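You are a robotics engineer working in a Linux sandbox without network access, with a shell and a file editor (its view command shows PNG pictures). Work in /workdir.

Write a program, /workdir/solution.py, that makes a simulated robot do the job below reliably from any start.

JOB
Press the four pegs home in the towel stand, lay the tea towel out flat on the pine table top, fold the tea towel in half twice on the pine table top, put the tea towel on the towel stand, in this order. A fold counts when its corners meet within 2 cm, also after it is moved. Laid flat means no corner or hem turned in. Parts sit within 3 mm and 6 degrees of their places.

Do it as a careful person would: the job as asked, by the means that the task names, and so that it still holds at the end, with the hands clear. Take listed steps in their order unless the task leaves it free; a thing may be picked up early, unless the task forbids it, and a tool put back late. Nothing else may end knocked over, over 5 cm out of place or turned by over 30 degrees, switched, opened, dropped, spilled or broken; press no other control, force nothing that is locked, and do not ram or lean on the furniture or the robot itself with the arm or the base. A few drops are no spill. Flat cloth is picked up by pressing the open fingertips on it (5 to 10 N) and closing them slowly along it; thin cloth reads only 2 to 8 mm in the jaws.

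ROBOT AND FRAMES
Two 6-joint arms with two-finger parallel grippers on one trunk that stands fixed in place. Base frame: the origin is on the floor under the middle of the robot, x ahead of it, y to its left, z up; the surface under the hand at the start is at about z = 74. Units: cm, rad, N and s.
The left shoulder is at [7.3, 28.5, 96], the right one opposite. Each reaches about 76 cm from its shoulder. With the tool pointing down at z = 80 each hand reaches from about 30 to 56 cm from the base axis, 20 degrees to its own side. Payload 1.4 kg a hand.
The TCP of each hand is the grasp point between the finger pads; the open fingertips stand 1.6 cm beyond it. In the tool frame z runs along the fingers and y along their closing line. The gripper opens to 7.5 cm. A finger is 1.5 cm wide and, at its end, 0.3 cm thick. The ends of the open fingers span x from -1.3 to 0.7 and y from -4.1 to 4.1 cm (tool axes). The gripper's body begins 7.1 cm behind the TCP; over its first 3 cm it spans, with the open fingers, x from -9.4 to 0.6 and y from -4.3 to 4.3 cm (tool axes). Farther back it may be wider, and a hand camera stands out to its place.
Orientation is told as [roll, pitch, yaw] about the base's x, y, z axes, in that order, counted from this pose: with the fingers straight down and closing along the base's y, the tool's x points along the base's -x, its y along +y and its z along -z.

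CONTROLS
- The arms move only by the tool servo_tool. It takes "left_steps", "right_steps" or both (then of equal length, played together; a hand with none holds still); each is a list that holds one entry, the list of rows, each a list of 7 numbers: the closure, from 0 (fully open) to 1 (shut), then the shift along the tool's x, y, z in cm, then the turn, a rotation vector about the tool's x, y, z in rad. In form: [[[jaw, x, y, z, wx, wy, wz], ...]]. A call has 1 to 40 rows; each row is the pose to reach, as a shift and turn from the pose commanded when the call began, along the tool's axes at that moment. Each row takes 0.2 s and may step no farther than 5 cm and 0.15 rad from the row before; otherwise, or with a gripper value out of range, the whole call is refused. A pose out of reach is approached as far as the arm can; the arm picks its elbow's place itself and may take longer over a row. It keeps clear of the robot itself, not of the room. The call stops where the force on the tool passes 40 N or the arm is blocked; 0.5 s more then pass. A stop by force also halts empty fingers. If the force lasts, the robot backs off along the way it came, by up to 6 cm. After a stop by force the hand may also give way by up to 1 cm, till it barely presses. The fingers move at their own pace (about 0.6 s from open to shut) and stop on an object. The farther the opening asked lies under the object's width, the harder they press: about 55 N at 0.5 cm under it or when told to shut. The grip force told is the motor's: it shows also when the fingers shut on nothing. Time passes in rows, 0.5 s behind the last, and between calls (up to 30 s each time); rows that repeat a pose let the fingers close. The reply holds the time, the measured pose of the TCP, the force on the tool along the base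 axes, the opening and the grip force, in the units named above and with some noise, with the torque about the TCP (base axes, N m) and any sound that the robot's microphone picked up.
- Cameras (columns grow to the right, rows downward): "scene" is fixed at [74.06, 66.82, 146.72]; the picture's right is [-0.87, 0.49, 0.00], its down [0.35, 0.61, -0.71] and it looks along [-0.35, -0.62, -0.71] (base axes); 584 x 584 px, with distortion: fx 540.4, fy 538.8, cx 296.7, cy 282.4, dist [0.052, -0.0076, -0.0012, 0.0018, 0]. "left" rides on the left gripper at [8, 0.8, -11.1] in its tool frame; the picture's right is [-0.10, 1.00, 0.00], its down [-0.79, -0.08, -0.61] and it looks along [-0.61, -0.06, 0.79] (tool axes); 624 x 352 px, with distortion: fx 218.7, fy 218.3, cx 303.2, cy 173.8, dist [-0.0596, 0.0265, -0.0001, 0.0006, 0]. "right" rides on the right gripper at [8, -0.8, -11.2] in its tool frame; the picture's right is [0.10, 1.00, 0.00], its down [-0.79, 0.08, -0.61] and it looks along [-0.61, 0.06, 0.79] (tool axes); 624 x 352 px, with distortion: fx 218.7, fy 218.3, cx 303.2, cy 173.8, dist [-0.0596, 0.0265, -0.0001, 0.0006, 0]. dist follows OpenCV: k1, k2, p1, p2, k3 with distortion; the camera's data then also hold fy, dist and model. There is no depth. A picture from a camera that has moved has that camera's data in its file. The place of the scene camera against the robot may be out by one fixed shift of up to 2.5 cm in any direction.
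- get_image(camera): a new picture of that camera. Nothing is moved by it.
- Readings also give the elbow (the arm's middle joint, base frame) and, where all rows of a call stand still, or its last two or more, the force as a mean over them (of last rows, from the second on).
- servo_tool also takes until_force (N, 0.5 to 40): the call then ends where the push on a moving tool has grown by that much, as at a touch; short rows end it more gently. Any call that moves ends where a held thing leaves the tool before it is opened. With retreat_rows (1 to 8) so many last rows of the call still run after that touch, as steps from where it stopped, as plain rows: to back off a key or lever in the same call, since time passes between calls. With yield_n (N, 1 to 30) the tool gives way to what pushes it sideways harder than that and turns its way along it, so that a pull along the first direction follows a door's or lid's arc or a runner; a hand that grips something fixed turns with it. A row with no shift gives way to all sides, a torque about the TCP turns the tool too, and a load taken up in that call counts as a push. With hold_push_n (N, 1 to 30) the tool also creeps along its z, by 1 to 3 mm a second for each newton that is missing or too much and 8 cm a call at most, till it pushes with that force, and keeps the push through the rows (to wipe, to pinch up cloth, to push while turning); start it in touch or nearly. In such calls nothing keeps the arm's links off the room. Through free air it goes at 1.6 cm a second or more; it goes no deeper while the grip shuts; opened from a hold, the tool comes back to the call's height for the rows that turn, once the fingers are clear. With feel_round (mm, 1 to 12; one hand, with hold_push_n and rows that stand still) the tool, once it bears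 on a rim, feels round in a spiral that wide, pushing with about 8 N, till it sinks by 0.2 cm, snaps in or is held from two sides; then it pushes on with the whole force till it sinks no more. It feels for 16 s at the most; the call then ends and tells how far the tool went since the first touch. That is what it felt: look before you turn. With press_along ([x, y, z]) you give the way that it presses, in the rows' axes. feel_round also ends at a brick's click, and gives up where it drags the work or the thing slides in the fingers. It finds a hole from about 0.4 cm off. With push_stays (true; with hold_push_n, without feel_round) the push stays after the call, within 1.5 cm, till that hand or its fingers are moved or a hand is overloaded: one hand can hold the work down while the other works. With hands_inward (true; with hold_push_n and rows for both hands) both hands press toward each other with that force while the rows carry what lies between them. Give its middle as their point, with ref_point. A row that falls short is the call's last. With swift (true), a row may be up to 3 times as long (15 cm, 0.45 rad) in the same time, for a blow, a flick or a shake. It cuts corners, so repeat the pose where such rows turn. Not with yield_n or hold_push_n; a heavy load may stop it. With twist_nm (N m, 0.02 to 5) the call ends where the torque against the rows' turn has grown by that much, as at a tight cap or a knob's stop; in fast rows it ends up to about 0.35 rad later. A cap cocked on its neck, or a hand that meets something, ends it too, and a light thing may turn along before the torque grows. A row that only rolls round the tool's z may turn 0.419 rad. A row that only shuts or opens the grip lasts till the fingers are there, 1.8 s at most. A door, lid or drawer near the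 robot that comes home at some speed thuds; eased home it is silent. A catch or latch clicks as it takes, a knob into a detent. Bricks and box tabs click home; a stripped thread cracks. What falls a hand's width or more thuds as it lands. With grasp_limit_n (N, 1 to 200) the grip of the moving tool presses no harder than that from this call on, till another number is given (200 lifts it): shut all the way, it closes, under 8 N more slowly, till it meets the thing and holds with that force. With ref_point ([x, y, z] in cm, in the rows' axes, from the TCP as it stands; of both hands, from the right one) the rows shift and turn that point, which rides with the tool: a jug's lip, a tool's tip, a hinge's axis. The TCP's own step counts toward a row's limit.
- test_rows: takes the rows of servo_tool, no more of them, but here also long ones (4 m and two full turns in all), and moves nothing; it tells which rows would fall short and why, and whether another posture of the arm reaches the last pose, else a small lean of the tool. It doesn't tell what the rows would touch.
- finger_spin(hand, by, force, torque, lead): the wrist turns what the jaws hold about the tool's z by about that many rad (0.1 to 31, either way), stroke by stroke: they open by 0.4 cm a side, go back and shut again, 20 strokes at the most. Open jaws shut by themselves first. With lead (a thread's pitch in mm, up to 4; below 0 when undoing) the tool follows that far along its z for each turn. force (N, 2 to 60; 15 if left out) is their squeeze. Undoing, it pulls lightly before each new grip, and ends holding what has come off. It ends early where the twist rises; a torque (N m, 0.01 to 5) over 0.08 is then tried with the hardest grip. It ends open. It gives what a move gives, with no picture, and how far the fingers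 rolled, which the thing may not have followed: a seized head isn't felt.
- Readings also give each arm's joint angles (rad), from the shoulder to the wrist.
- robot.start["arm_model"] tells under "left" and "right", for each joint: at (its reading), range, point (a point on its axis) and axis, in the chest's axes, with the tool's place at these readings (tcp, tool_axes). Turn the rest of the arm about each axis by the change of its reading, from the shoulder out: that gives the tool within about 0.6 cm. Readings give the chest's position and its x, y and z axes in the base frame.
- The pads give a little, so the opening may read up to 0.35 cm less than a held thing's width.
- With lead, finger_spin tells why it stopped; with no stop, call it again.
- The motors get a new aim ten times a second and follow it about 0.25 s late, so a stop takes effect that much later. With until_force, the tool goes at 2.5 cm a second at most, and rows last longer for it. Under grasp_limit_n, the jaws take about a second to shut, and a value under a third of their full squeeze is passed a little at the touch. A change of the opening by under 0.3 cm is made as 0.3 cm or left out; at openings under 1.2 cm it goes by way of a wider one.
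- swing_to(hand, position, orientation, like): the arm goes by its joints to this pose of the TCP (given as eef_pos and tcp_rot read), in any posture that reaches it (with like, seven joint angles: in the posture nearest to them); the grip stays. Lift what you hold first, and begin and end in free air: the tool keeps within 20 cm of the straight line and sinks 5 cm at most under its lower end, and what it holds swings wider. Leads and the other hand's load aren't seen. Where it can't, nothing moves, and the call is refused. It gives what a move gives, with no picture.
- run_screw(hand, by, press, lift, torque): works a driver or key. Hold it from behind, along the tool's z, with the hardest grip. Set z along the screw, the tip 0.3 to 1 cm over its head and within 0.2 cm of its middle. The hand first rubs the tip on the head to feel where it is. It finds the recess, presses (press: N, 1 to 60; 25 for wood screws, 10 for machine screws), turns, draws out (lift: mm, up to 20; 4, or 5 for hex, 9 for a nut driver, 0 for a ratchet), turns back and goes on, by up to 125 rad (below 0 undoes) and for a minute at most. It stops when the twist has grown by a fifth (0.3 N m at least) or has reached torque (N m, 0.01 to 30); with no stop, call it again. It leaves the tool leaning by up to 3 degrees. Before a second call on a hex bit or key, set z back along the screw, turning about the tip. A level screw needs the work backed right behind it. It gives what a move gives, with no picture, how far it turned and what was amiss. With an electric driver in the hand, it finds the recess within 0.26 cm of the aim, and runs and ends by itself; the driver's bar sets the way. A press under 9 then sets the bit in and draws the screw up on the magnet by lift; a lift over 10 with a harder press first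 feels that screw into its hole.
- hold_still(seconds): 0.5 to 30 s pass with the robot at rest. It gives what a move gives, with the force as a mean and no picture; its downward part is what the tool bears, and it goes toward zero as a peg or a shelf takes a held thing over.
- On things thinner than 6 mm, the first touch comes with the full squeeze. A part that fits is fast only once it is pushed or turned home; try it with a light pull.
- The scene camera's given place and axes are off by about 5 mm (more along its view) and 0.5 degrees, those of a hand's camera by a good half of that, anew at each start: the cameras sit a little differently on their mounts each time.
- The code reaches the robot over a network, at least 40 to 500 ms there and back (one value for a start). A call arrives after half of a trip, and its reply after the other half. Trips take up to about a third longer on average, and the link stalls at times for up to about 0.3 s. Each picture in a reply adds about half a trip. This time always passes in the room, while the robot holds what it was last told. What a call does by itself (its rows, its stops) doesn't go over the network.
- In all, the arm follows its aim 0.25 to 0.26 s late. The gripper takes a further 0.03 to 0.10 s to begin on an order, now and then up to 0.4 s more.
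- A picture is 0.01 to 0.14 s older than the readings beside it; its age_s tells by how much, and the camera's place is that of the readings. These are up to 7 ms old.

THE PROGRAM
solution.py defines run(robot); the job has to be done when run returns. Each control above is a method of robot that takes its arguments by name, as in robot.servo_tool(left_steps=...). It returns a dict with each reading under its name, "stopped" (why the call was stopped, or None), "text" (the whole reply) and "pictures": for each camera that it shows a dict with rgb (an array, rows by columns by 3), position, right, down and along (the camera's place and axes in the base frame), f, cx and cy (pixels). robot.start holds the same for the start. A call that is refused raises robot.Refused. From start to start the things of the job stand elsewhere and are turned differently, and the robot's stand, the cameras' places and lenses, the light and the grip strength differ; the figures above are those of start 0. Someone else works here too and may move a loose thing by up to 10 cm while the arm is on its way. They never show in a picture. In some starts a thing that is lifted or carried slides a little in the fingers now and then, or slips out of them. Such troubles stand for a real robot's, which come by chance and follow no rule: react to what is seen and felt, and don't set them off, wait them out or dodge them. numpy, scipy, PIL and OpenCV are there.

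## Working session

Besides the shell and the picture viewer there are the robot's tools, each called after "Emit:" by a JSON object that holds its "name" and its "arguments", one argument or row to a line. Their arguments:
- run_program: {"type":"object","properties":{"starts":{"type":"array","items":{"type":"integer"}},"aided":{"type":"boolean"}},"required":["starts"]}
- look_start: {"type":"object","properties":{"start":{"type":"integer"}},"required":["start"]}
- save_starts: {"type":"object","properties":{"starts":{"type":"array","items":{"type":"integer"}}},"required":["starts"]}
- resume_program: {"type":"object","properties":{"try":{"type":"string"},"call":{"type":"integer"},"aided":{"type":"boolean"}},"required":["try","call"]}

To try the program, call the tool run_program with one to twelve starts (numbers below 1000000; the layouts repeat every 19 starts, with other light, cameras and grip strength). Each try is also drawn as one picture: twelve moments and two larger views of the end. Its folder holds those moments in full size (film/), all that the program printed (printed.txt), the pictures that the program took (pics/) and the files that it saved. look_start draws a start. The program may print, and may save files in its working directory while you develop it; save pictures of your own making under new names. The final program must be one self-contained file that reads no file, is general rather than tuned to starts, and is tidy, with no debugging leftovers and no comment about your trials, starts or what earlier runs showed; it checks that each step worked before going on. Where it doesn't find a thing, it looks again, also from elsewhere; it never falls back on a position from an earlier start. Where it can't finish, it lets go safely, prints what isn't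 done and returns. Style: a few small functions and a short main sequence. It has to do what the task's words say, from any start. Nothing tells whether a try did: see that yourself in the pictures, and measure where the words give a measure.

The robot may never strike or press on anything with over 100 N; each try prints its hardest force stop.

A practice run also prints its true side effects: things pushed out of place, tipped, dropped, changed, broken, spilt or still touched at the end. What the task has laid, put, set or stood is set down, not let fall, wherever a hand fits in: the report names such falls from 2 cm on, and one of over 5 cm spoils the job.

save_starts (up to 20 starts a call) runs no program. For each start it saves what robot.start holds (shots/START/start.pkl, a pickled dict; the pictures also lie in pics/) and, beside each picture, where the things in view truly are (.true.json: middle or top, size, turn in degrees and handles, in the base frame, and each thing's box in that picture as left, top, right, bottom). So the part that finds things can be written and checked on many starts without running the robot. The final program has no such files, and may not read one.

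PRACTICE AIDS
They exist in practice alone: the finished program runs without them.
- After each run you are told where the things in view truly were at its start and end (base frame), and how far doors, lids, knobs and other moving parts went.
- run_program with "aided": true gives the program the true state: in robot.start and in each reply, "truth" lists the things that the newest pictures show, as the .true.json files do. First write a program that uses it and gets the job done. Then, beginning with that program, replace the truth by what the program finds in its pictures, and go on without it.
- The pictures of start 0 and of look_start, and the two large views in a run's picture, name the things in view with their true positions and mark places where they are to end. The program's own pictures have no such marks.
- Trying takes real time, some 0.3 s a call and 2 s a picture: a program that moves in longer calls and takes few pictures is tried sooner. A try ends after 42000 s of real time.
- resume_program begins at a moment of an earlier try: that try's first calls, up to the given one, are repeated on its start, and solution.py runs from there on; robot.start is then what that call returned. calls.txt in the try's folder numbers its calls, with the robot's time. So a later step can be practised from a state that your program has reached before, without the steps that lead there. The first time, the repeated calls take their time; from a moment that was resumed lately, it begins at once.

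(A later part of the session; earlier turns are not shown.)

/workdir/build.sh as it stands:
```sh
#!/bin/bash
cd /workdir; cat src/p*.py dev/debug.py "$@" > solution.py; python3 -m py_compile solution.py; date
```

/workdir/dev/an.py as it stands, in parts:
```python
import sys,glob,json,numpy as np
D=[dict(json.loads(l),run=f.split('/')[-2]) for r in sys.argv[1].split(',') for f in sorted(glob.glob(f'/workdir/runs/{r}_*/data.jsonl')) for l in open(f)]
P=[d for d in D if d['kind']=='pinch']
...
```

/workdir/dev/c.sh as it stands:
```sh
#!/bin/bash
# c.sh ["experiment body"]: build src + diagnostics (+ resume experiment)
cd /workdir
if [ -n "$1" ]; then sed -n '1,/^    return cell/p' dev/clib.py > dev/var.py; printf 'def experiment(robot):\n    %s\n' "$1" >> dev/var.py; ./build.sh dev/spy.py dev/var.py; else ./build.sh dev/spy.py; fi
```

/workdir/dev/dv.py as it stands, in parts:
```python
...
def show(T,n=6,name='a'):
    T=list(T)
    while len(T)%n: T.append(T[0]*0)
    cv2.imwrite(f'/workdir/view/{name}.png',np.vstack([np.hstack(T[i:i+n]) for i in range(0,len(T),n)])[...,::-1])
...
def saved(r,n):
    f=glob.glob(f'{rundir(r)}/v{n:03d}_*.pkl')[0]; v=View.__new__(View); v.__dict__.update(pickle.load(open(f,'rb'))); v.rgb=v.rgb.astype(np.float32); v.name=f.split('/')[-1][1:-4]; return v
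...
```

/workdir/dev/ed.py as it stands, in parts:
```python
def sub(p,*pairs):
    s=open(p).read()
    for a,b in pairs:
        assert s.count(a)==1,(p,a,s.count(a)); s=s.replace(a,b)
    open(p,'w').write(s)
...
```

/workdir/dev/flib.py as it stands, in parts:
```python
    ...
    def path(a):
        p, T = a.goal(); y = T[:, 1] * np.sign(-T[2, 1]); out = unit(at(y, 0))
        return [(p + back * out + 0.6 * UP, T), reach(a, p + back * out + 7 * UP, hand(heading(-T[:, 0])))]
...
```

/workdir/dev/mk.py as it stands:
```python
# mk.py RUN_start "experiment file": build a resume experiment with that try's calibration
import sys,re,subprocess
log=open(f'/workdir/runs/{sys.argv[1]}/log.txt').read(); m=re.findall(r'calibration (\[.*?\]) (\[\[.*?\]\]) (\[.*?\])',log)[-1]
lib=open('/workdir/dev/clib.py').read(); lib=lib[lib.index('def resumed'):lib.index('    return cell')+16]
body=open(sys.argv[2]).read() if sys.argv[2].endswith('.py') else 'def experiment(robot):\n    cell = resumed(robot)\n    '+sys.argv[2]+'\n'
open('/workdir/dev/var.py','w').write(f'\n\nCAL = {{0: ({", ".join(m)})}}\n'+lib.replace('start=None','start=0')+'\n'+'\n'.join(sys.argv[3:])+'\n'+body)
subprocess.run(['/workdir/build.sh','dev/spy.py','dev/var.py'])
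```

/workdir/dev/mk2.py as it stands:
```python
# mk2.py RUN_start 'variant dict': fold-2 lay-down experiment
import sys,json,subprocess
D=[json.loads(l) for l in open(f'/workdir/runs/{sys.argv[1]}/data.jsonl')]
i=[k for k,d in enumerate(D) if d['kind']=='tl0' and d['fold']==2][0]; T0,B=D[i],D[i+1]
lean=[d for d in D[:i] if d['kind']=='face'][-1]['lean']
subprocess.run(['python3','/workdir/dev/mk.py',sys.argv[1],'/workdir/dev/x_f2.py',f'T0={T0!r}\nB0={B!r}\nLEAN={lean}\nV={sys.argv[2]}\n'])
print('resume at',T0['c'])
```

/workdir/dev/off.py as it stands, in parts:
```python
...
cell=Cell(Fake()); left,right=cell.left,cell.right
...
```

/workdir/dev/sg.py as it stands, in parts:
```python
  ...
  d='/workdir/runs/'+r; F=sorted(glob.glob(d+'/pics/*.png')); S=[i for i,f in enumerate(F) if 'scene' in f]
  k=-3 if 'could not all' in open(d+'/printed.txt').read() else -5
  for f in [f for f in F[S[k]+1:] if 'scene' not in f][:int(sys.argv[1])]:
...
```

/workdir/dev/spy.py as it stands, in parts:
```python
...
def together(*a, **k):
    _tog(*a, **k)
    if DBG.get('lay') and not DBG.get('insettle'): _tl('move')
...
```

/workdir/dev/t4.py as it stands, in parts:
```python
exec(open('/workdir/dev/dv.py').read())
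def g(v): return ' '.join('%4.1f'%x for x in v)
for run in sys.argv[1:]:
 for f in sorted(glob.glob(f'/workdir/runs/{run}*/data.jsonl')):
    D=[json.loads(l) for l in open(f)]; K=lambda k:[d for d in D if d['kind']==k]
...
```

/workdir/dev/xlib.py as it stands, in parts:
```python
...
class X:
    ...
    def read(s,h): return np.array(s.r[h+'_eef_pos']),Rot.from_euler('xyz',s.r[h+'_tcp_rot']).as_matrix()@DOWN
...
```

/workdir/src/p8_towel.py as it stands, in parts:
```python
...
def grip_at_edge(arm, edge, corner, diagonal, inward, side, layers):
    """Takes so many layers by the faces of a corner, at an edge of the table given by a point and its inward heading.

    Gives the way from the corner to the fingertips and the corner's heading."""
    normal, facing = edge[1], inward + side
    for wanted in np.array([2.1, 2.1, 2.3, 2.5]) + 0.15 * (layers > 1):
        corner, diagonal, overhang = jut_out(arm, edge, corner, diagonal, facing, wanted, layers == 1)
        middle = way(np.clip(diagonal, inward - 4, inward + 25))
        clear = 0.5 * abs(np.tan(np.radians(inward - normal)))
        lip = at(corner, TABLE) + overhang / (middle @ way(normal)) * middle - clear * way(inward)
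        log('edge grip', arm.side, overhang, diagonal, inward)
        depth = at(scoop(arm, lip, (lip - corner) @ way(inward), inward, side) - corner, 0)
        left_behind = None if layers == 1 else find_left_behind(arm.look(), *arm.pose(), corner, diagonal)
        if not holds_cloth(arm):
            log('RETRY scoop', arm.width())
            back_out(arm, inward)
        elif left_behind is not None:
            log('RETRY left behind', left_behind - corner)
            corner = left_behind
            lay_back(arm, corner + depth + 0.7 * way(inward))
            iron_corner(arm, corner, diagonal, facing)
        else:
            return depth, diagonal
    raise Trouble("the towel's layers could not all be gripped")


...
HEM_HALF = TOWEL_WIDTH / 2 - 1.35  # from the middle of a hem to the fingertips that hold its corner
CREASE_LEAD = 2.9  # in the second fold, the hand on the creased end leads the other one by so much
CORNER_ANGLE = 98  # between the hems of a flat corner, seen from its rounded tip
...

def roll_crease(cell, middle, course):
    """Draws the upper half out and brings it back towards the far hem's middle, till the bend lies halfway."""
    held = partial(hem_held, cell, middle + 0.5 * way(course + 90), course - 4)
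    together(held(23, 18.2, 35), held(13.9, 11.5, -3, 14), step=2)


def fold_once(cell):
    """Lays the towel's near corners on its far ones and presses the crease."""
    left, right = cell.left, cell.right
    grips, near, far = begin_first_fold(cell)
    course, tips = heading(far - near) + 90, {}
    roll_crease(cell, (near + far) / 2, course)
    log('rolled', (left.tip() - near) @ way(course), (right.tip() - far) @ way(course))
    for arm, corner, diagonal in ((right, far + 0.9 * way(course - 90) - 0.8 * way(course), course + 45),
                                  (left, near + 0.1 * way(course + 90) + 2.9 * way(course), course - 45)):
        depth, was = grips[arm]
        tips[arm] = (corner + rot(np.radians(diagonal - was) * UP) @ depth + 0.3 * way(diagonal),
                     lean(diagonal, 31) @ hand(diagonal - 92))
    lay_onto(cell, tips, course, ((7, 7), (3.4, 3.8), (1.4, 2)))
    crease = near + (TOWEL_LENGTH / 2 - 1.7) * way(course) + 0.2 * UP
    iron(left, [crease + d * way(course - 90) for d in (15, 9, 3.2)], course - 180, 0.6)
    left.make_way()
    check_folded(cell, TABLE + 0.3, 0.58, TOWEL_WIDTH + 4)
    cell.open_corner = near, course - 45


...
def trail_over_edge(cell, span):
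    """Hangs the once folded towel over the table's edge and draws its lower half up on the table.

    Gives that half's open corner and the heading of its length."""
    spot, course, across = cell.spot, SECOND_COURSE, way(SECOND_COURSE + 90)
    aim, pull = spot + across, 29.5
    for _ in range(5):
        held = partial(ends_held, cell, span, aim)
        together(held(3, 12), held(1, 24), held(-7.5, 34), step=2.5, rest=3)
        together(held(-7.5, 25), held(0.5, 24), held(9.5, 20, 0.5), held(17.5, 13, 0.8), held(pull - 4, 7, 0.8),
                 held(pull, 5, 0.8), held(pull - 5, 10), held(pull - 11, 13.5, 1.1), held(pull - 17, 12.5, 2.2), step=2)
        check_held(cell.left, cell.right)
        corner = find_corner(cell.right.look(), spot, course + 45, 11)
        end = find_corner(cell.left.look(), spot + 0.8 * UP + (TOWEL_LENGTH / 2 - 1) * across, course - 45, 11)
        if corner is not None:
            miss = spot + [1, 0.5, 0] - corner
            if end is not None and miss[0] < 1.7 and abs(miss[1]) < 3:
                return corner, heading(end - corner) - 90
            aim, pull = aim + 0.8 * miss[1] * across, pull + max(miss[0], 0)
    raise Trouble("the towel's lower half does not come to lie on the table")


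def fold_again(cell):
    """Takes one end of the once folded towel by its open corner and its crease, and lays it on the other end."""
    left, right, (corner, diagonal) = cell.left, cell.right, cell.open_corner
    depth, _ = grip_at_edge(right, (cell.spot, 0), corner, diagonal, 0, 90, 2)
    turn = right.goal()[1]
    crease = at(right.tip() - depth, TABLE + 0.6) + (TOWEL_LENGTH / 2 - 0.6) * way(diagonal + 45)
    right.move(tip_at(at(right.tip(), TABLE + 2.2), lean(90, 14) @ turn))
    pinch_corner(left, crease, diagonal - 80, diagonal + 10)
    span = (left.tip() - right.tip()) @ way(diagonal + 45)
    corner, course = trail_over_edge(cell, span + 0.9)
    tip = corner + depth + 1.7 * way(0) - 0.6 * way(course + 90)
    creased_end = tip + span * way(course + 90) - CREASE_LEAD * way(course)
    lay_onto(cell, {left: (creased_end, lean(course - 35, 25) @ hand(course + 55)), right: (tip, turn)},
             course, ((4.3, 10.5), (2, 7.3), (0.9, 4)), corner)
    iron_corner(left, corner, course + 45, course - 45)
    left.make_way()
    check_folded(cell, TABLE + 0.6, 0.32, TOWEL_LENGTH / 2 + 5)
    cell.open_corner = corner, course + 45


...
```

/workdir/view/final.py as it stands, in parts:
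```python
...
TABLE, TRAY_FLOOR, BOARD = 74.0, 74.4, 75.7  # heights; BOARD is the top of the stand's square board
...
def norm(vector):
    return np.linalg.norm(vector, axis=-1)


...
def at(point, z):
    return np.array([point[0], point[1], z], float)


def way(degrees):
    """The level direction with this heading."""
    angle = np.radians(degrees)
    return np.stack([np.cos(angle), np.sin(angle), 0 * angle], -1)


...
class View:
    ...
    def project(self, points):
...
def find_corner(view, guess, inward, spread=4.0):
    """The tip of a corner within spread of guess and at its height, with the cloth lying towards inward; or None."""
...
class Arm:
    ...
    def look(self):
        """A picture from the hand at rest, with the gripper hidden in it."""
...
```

Emit:
{"name": "resume_program", "arguments": {
  "try": "133_start281",
  "call": 556,
  "aided": true
}}

```text
start 281: the program ran to its end; ended at 983 s after 29 calls; force stops 0; side effects: none; picture: runs/134_start281/film.png
truly, at the start (base frame, cm): towel stand middle [51.7, 41.1, 74.8], turned -104.0 degrees; pine peg middle [36.8, -19.1, 77.4], turned -89.0 degrees; pine peg middle [36.9, -24.3, 77.4], turned -89.0 degrees; pine peg middle [36.9, -29.5, 77.4], turned -89.0 degrees; pine peg middle [37.0, -34.7, 77.4], turned -89.0 degrees; tea towel middle [58.4, -30.1, 75.2], its own corners [[44.1, -16.2, 74.1], [46.0, -40.5, 74.1], [71.2, -42.8, 74.1], [70.9, -19.5, 74.1]], 48% lying open; pine table top top [69.5, 40.0, 74.0], turned -90.0 degrees; towel stand top [51.7, 41.1, 75.7], turned -104.0 degrees; peg tray middle [36.9, -26.9, 74.6], turned -89.0 degrees
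truly, at the end (base frame, cm): towel stand middle [51.7, 41.1, 74.8], turned -104.0 degrees; pine peg middle [60.5, 26.3, 77.5], turned -29.0 degrees; pine peg middle [42.8, 55.9, 77.5], turned 20.0 degrees; pine peg middle [66.5, 50.0, 77.5], turned 9.0 degrees; tea towel middle [40.2, 0.9, 74.6], its own corners [[28.9, -3.8, 74.5], [30.1, -4.9, 74.1], [29.1, -4.6, 74.2], [28.9, -4.3, 74.4]], 28% lying open; pine table top top [69.5, 40.0, 74.0], turned -90.0 degrees; towel stand top [51.7, 41.1, 75.7], turned -104.0 degrees; peg tray middle [36.9, -26.9, 74.6], turned -89.0 degrees
slackhem A -0.4  0.6 B  1.0  0.2 D -0.3  0.3 sp 1.6 | ironed A -0.5  0.7 B  1.0  0.1 D -0.3  0.2 sp 1.7
real s 89
```

```bash
cd /workdir; cat > dev/cr.py <<'E'
exec(open('/workdir/dev/dv.py').read())
T=[]
for r in sys.argv[1:]:
  for d in sorted(glob.glob(f'/workdir/runs/{r}_*')):
    im=cv2.imread(d+'/crease.png')[...,::-1].copy(); n=open(d+'/printed.txt').read().split()[0]
    cv2.line(im,(8,192),(48,192),(0,90,255),2); cv2.putText(im,d[-3:]+' '+n,(3,13),0,0.45,(0,90,255),1,cv2.LINE_AA); T.append(im)
show(T,min(len(T),6))
E
python3 dev/mk2.py 133_start281 "dict(name='base',tip=1.7,path=((4.3,10.5,2.9,0),(2,7.3,2.9,0),(0.9,4,2.9,0)),last=((0.5,1.7,2.9,0),(0,1.8,2.9,0)))"
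```

```text
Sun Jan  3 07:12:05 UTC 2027
resume at 556
```

Emit:
{"name": "resume_program", "arguments": {
  "try": "133_start281",
  "call": 556,
  "aided": true
}}

```text
start 281: the program ran to its end; ended at 984 s after 29 calls; force stops 0; side effects: none; picture: runs/135_start281/film.png
truly, at the start (base frame, cm): towel stand middle [51.7, 41.1, 74.8], turned -104.0 degrees; pine peg middle [36.8, -19.1, 77.4], turned -89.0 degrees; pine peg middle [36.9, -24.3, 77.4], turned -89.0 degrees; pine peg middle [36.9, -29.5, 77.4], turned -89.0 degrees; pine peg middle [37.0, -34.7, 77.4], turned -89.0 degrees; tea towel middle [58.4, -30.1, 75.2], its own corners [[44.1, -16.2, 74.1], [46.0, -40.5, 74.1], [71.2, -42.8, 74.1], [70.9, -19.5, 74.1]], 48% lying open; pine table top top [69.5, 40.0, 74.0], turned -90.0 degrees; towel stand top [51.7, 41.1, 75.7], turned -104.0 degrees; peg tray middle [36.9, -26.9, 74.6], turned -89.0 degrees
truly, at the end (base frame, cm): towel stand middle [51.7, 41.1, 74.8], turned -104.0 degrees; pine peg middle [60.5, 26.3, 77.5], turned -29.0 degrees; pine peg middle [42.8, 55.9, 77.5], turned 20.0 degrees; pine peg middle [66.5, 50.0, 77.5], turned 9.0 degrees; tea towel middle [39.7, 1.0, 74.7], its own corners [[28.1, -3.2, 74.4], [29.9, -5.2, 74.1], [28.9, -5.0, 74.2], [28.6, -4.1, 74.5]], 27% lying open; pine table top top [69.5, 40.0, 74.0], turned -90.0 degrees; towel stand top [51.7, 41.1, 75.7], turned -104.0 degrees; peg tray middle [36.9, -26.9, 74.6], turned -89.0 degrees
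base A  0.0  0.8 B  1.0  0.1 D  0.6  0.3 sp 1.3 | ironed A -1.4  1.4 B  1.0  0.2 D -0.6  0.7 sp 2.7
real s 101
```

```bash
cd /workdir; python3 dev/mk2.py 133_start281 "dict(name='lead1.4',tip=1.0,path=((4.3,10.5,1.4,0),(2,7.3,1.4,0),(0.9,4,1.4,0)),last=((0.5,1.7,1.4,0),(0,1.8,1.4,0)))"
```

```text
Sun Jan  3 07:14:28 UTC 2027
resume at 556
```

Emit:
{"name": "resume_program", "arguments": {
  "try": "133_start281",
  "call": 556,
  "aided": true
}}

```text
start 281: the program ran to its end; ended at 983 s after 29 calls; force stops 0; side effects: none; picture: runs/136_start281/film.png
truly, at the start (base frame, cm): towel stand middle [51.7, 41.1, 74.8], turned -104.0 degrees; pine peg middle [36.8, -19.1, 77.4], turned -89.0 degrees; pine peg middle [36.9, -24.3, 77.4], turned -89.0 degrees; pine peg middle [36.9, -29.5, 77.4], turned -89.0 degrees; pine peg middle [37.0, -34.7, 77.4], turned -89.0 degrees; tea towel middle [58.4, -30.1, 75.2], its own corners [[44.1, -16.2, 74.1], [46.0, -40.5, 74.1], [71.2, -42.8, 74.1], [70.9, -19.5, 74.1]], 48% lying open; pine table top top [69.5, 40.0, 74.0], turned -90.0 degrees; towel stand top [51.7, 41.1, 75.7], turned -104.0 degrees; peg tray middle [36.9, -26.9, 74.6], turned -89.0 degrees
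truly, at the end (base frame, cm): towel stand middle [51.7, 41.1, 74.8], turned -104.0 degrees; pine peg middle [60.5, 26.3, 77.5], turned -29.0 degrees; pine peg middle [42.8, 55.9, 77.5], turned 20.0 degrees; pine peg middle [66.5, 50.0, 77.5], turned 9.0 degrees; tea towel middle [39.7, 0.7, 74.6], its own corners [[28.3, -3.9, 74.5], [29.4, -4.9, 74.1], [28.4, -4.6, 74.2], [28.5, -4.3, 74.4]], 27% lying open; pine table top top [69.5, 40.0, 74.0], turned -90.0 degrees; towel stand top [51.7, 41.1, 75.7], turned -104.0 degrees; peg tray middle [36.9, -26.9, 74.6], turned -89.0 degrees
lead1.4 A -0.1  0.6 B  1.1  0.1 D  0.1  0.3 sp 1.4 | ironed A -0.3  0.6 B  1.0  0.1 D -0.0  0.3 sp 1.5
real s 108
```

```bash
cd /workdir; python3 dev/cr.py 134 135 136
```

```text
(no output)
```

View /workdir/view/a.png

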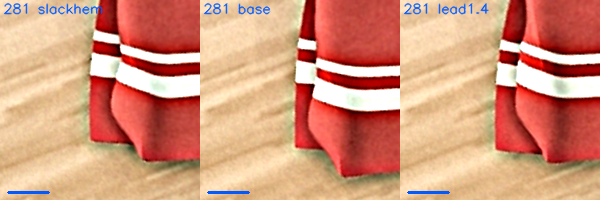

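```bash
cd /workdir; cat > dev/ce.py <<'E'
# ce.py RUN...: creased ends after fold 2 (aided runs), rectified
exec(open('/workdir/dev/dv.py').read())
import os; T=[]; size=int(os.environ.get('S',150))
for run in sys.argv[1:]:
 for f in sorted(glob.glob(f'/workdir/runs/{run}*/data.jsonl')):
    D=[json.loads(l) for l in open(f)]; r=f.split('/')[-2]; i=[k for k,d in enumerate(D) if d['kind']=='iron2']
    if not i: continue
    F=[d for d in D if d['kind']=='fold2'][0]; c=[d for d in D[i[0]:] if d['kind']=='corner']
    if not c: continue
    v=saved(r,c[0]['n']); u,w=way(F['course']),way(F['course']+90); s=np.linspace(5,-5,size)
    g=at(F['S'],TABLE+.4)+18*w+2*u+s[:,None,None]*u+s[None,:,None]*w; px=v.project(g).astype(np.float32)
    im=cv2.remap(v.rgb,px[...,0],px[...,1],cv2.INTER_CUBIC); im=np.clip(im+2*(im-cv2.GaussianBlur(im,(0,0),6)),0,255).astype(np.uint8)
    cv2.line(im,(8,size-8),(8+size//5,size-8),(0,90,255),2); cv2.putText(im,r[:3]+' '+r[-3:],(3,13),0,0.45,(0,90,255),1,cv2.LINE_AA); T.append(im)
show(T,int(os.environ.get('C',8)))
E
python3 dev/ce.py 133 130 126
```

```text
(no output)
```

View /workdir/view/a.png

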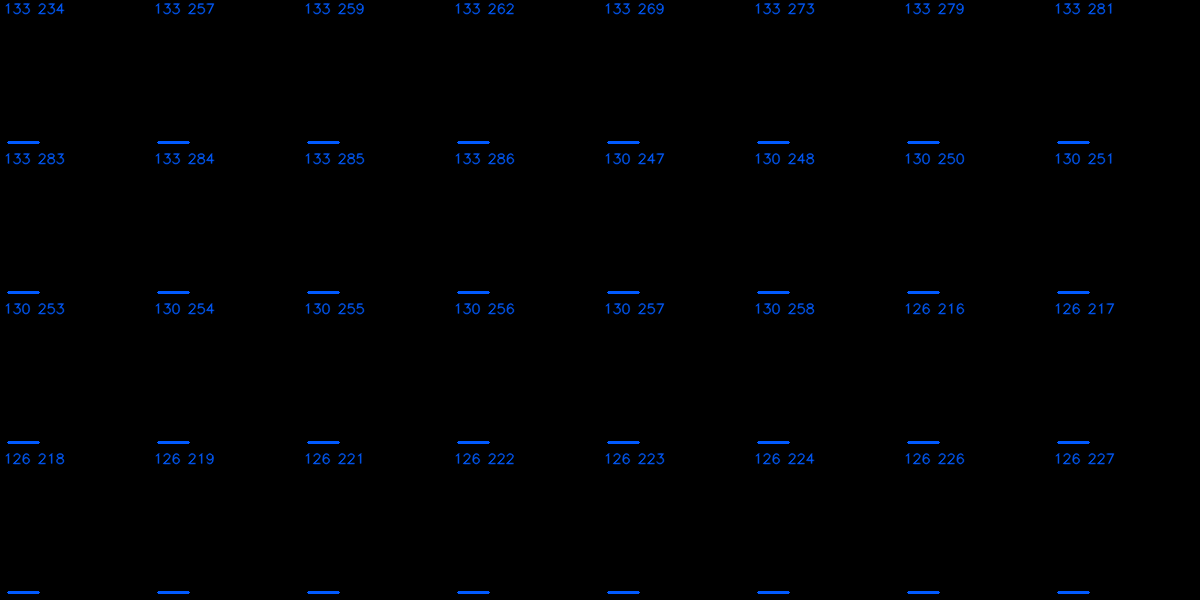

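```bash
cd /workdir; python3 - <<'E'
s=open('dev/ce.py').read()
s=s.replace("v=saved(r,c[0]['n']);","n=max(int(os.path.basename(p)[1:4]) for p in glob.glob(f[:-10]+'v*_scene.pkl') if int(os.path.basename(p)[1:4])<c[0]['n']); v=saved(r,n);")
open('dev/ce.py','w').write(s)
E
S=140 python3 dev/ce.py 133 130 126
```

```text
(no output)
```

View /workdir/view/a.png

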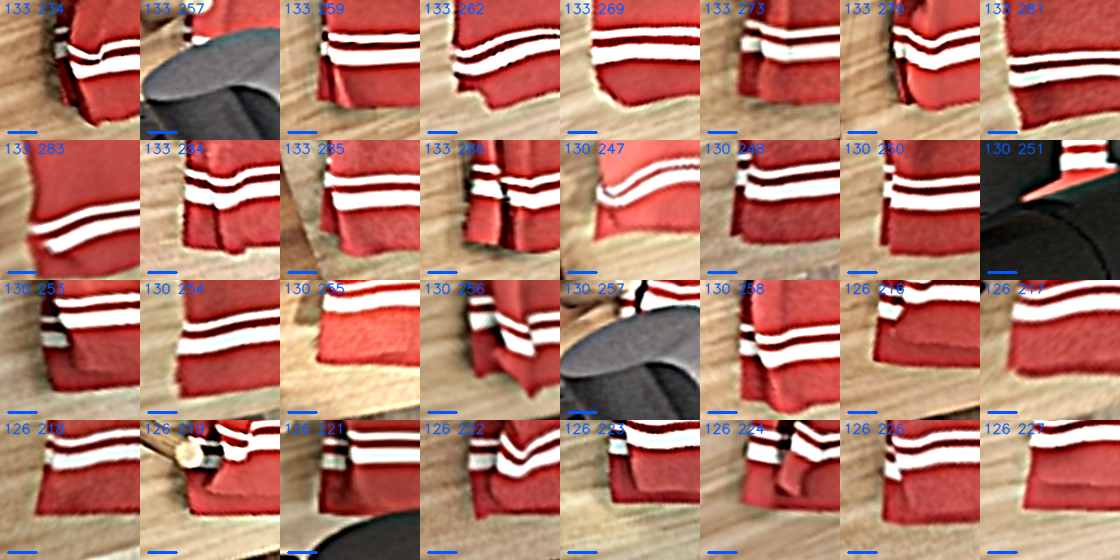

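```bash
cd /workdir; python3 - <<'E'
import json,glob,numpy as np,re
def g(v): return ' '.join('%4.1f'%x for x in v)
O=[]
for run in ('123','125','126','130','133'):
  for f in sorted(glob.glob(f'runs/{run}_start*/data.jsonl')):
    D=[json.loads(l) for l in open(f)]
    for i,d in enumerate(D):
        if d['kind']=='face' and d['side']=='right' and len(d['at'])==2 and len(d['jaws'])==2:
            at=np.array(d['at']);J=np.array(d['jaws']); F=[e for e in D[i:] if e['kind']=='iron2']
            if not F: continue
            i2=np.array(F[0]['at']); 
            O.append((at[1,0],f.split('/')[1][9:],at,J,(J[1,2]-J[0,2])-(at[1,0]-at[0,0]),np.linalg.norm(at[1,:2]-at[0,:2]),np.linalg.norm(i2[3,:2]-i2[0,:2]),i2[3,0]-i2[0,0]))
for o in sorted(O,key=lambda o:o[0]): print(o[1],'in',g(o[2][:,0]),'up',g(o[2][:,2]),'z',g(o[3][:,2]),'loss %4.1f'%o[4],'| %.1f -> %.1f (diag %.1f)'%o[5:],end='\n')
E
```

```text
223 in -3.1 -3.3 up -0.1 -0.4 z -3.2 -3.0 loss  0.4 | 0.4 -> 1.0 (diag 0.3)
212 in -3.0 -3.1 up  0.2 -0.2 z -3.1 -2.8 loss  0.4 | 0.6 -> 0.8 (diag 0.3)
191 in -2.5 -3.0 up  0.7 -0.3 z -2.6 -2.6 loss  0.5 | 0.8 -> 0.4 (diag -0.3)
180 in -3.0 -2.9 up -0.1 -0.2 z -3.2 -2.2 loss  0.9 | 0.1 -> 0.7 (diag 0.6)
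186 in -2.3 -2.9 up  0.2 -0.2 z -2.1 -2.4 loss  0.3 | 1.3 -> 1.3 (diag 0.2)
223 in -2.7 -2.9 up  0.1 -0.1 z -2.7 -2.5 loss  0.4 | 0.4 -> 1.0 (diag 0.3)
185 in -2.1 -2.8 up  0.1 -0.2 z -2.2 -2.2 loss  0.7 | 2.3 -> 1.8 (diag -1.2)
248 in -2.6 -2.8 up  0.0 -0.1 z -2.7 -2.4 loss  0.5 | 0.4 -> 0.1 (diag 0.0)
279 in -2.6 -2.8 up  0.0 -0.2 z -2.6 -2.3 loss  0.5 | 0.5 -> 0.3 (diag -0.3)
188 in -2.6 -2.8 up -0.5 -0.6 z -1.1 -1.8 loss -0.5 | 2.1 -> 2.4 (diag -0.7)
219 in -2.1 -2.8 up  0.2 -0.2 z -2.1 -2.2 loss  0.6 | 0.7 -> 0.4 (diag -0.4)
181 in -1.9 -2.7 up  0.1 -0.2 z -2.1 -2.5 loss  0.4 | 0.8 -> 0.6 (diag -0.1)
284 in -3.0 -2.7 up -1.5 -2.1 z -3.5 -1.3 loss  2.0 | 0.4 -> 2.0 (diag 2.0)
286 in -2.3 -2.7 up  0.1 -0.2 z -2.4 -2.3 loss  0.6 | 0.6 -> 0.9 (diag 0.0)
256 in -2.5 -2.7 up  0.0 -0.2 z -2.4 -2.2 loss  0.4 | 0.4 -> 0.1 (diag 0.0)
283 in -2.5 -2.7 up -0.1 -0.3 z -2.4 -2.3 loss  0.4 | 1.0 -> 1.8 (diag -0.3)
204 in -2.1 -2.6 up  0.3 -0.1 z -2.0 -2.2 loss  0.3 | 0.6 -> 0.9 (diag -0.9)
214 in -2.4 -2.6 up  0.0 -0.2 z -2.5 -2.1 loss  0.6 | 0.4 -> 0.3 (diag -0.2)
183 in -2.7 -2.6 up  0.7 -0.2 z -2.8 -2.0 loss  0.7 | 1.3 -> 1.0 (diag -0.0)
285 in -2.6 -2.6 up -0.1 -0.7 z -2.8 -2.5 loss  0.3 | 0.5 -> 0.6 (diag 0.6)
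254 in -2.4 -2.6 up  0.1 -0.2 z -2.6 -2.4 loss  0.4 | 0.3 -> 0.2 (diag 0.0)
210 in -2.4 -2.6 up  0.1 -0.2 z -2.5 -2.2 loss  0.5 | 0.4 -> 1.1 (diag 0.5)
224 in -1.8 -2.5 up  0.5 -0.1 z -1.7 -2.1 loss  0.3 | 0.8 -> 0.9 (diag -0.4)
182 in -2.1 -2.5 up  0.3  0.2 z -1.8 -1.6 loss  0.6 | 0.6 -> 0.2 (diag -0.2)
234 in -2.1 -2.5 up  0.2 -0.3 z -2.3 -2.1 loss  0.6 | 0.9 -> 0.6 (diag 0.6)
211 in -2.5 -2.5 up -0.1 -0.2 z -2.6 -2.2 loss  0.4 | 0.1 -> 0.2 (diag 0.2)
189 in -1.7 -2.5 up  0.2 -0.1 z -2.0 -2.1 loss  0.7 | 1.1 -> 0.5 (diag -0.4)
209 in -1.9 -2.5 up  0.2 -0.1 z -2.0 -2.3 loss  0.3 | 0.6 -> 0.5 (diag -0.4)
227 in -2.5 -2.5 up  0.1 -0.3 z -2.5 -2.2 loss  0.3 | 0.0 -> 0.0 (diag 0.0)
187 in -2.0 -2.5 up  0.0 -0.2 z -2.1 -2.1 loss  0.5 | 0.7 -> 0.4 (diag -0.3)
259 in -2.4 -2.4 up  0.2 -0.1 z -2.7 -2.0 loss  0.7 | 1.1 -> 1.6 (diag 1.5)
205 in -2.5 -2.4 up -0.3 -0.7 z -2.6 -2.4 loss  0.1 | 0.1 -> 0.4 (diag -0.0)
222 in -2.5 -2.4 up -0.2 -0.3 z -2.5 -1.9 loss  0.4 | 0.3 -> 0.2 (diag 0.2)
215 in -1.9 -2.4 up  0.1 -0.3 z -2.1 -2.0 loss  0.7 | 0.6 -> 0.5 (diag -0.4)
247 in -2.3 -2.4 up -0.1 -0.2 z -2.6 -2.3 loss  0.4 | 0.6 -> 0.3 (diag -0.1)
206 in -1.7 -2.4 up  0.3 -0.1 z -1.8 -2.1 loss  0.4 | 0.9 -> 0.9 (diag -0.0)
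218 in -2.3 -2.4 up  0.0 -0.2 z -2.3 -1.7 loss  0.7 | 0.4 -> 1.1 (diag 0.6)
273 in -2.7 -2.4 up -0.2 -0.3 z -2.7 -2.1 loss  0.4 | 0.3 -> 0.4 (diag 0.0)
262 in -2.4 -2.4 up  0.2 -0.1 z -2.4 -2.1 loss  0.3 | 0.5 -> 0.7 (diag 0.6)
269 in -2.7 -2.4 up  0.2  0.0 z -2.7 -1.7 loss  0.8 | 0.8 -> 1.9 (diag 1.9)
226 in -2.2 -2.3 up  0.1 -0.1 z -2.3 -1.8 loss  0.6 | 0.4 -> 0.9 (diag 0.6)
216 in -2.6 -2.3 up  0.1 -0.1 z -2.5 -2.1 loss  0.1 | 0.3 -> 0.2 (diag -0.0)
255 in -2.0 -2.3 up  0.1 -0.2 z -2.2 -2.0 loss  0.5 | 0.3 -> 0.4 (diag 0.1)
213 in -2.0 -2.3 up  0.0 -0.3 z -2.2 -1.9 loss  0.6 | 0.3 -> 0.5 (diag 0.2)
207 in -1.7 -2.2 up  0.3 -0.2 z -1.8 -1.8 loss  0.6 | 0.9 -> 0.9 (diag 0.2)
190 in -1.9 -2.2 up  0.0 -0.4 z -1.9 -1.9 loss  0.4 | 1.4 -> 1.1 (diag -0.7)
217 in -2.5 -2.2 up  0.0 -0.2 z -2.5 -1.9 loss  0.3 | 0.3 -> 0.4 (diag 0.4)
281 in -2.2 -2.2 up  0.1  0.0 z -2.3 -1.9 loss  0.4 | 0.5 -> 1.2 (diag 0.1)
257 in -2.1 -2.2 up  0.2 -0.1 z -2.2 -1.9 loss  0.4 | 0.7 -> 0.7 (diag 0.7)
257 in -1.3 -2.2 up  0.2 -0.2 z -1.5 -1.9 loss  0.5 | 1.0 -> 1.0 (diag -0.3)
221 in -2.2 -2.2 up  0.1 -0.3 z -2.4 -1.6 loss  0.8 | 0.9 -> 1.4 (diag 1.0)
253 in -1.8 -2.1 up  0.2 -0.2 z -1.9 -1.6 loss  0.7 | 0.4 -> 0.8 (diag 0.4)
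251 in -2.4 -2.1 up  0.2  0.0 z -2.4 -1.9 loss  0.3 | 0.3 -> 0.5 (diag 0.5)
250 in -2.1 -2.1 up  0.2 -0.5 z -2.4 -1.7 loss  0.7 | 0.3 -> 0.4 (diag 0.3)
258 in -2.1 -2.0 up  0.3  0.1 z -2.1 -1.6 loss  0.4 | 0.1 -> 0.4 (diag 0.3)
208 in -1.7 -1.9 up  0.1 -0.1 z -1.8 -1.5 loss  0.5 | 0.3 -> 0.6 (diag -0.0)
```

```bash
cd /workdir; sed -e 's/o+=\[.*$/o+=[*(R@(P0-true))[:2],*(R@(found-true))[:2]]/' -e "s/X.append(o); print.*/X.append(o)/" -e "s/^print('sd.*/print(g(np.mean(X,0))); print(g(np.std(X,0)))/" dev/t2.py > /tmp/t.py; python3 /tmp/t.py 133 | tail -2
cat > /tmp/e.py <<'E'
exec(open('dev/ed.py').read())
sub('src/p8_towel.py',
('''def roll_crease(cell, middle, course):
    """Draws the upper half out and brings it back towards the far hem's middle, till the bend lies halfway."""
    held = partial(hem_held, cell, middle + 0.5 * way(course + 90), course - 4)
    together(held(23, 18.2, 35), held(13.9, 11.5, -3, 14), step=2)
''','''def roll_crease(cell, near, far, course):
    """Draws the upper half out and brings it back towards the lower half's corners, till the bend lies halfway.

    That shifts those corners; gives where they lie then."""
    held = partial(hem_held, cell, (near + far) / 2 + 0.5 * way(course + 90), course - 4)
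    together(held(23, 18.2, 35), held(13.9, 11.5, -3, 14), step=2)
    for arm, corner, inward in ((cell.left, near, course - 45), (cell.right, far, course + 45)):
        seen = find_corner(arm.look(), corner, inward)
        yield corner if seen is None else seen
'''),
('''    roll_crease(cell, (near + far) / 2, course)
''','''    near, far = roll_crease(cell, near, far, course)
'''),
('far + 0.9 * way(course - 90) - 0.8 * way(course)','far + 0.9 * way(course - 90) + 0.1 * way(course)'),
('near + 0.1 * way(course + 90) + 2.9 * way(course)','near + 0.3 * way(course + 90) + 2.0 * way(course)'),
('+ 0.15 * (layers > 1):','+ 0.15 * (layers > 2):'),
('CREASE_LEAD = 2.9','CREASE_LEAD = 1.5'),
('tip = corner + depth + 1.7 * way(0) - 0.6 * way(course + 90)','tip = corner + depth + 1.0 * way(0) - 0.6 * way(course + 90)'),
('held(pull - 11, 13.5, 1.1), held(pull - 17, 12.5, 2.2)','held(pull - 11, 13.5, 1.0), held(pull - 17, 12.5, 1.5)'))
E
python3 /tmp/e.py; grep -n "pull - 17" src/p8_towel.py
```

```text
  1.1  -0.2  -0.5  -0.3  -1.0  -0.0   0.3  -0.2
  0.6   0.1   0.3   0.3   0.4   0.0   0.3   0.2
477:                 held(pull, 5, 0.8), held(pull - 5, 10), held(pull - 11, 13.5, 1.0), held(pull - 17, 12.5, 1.5), step=2)
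```

```bash
cd /workdir; dev/c.sh; cp -r src src_137
```

```text
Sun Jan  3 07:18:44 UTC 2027
```

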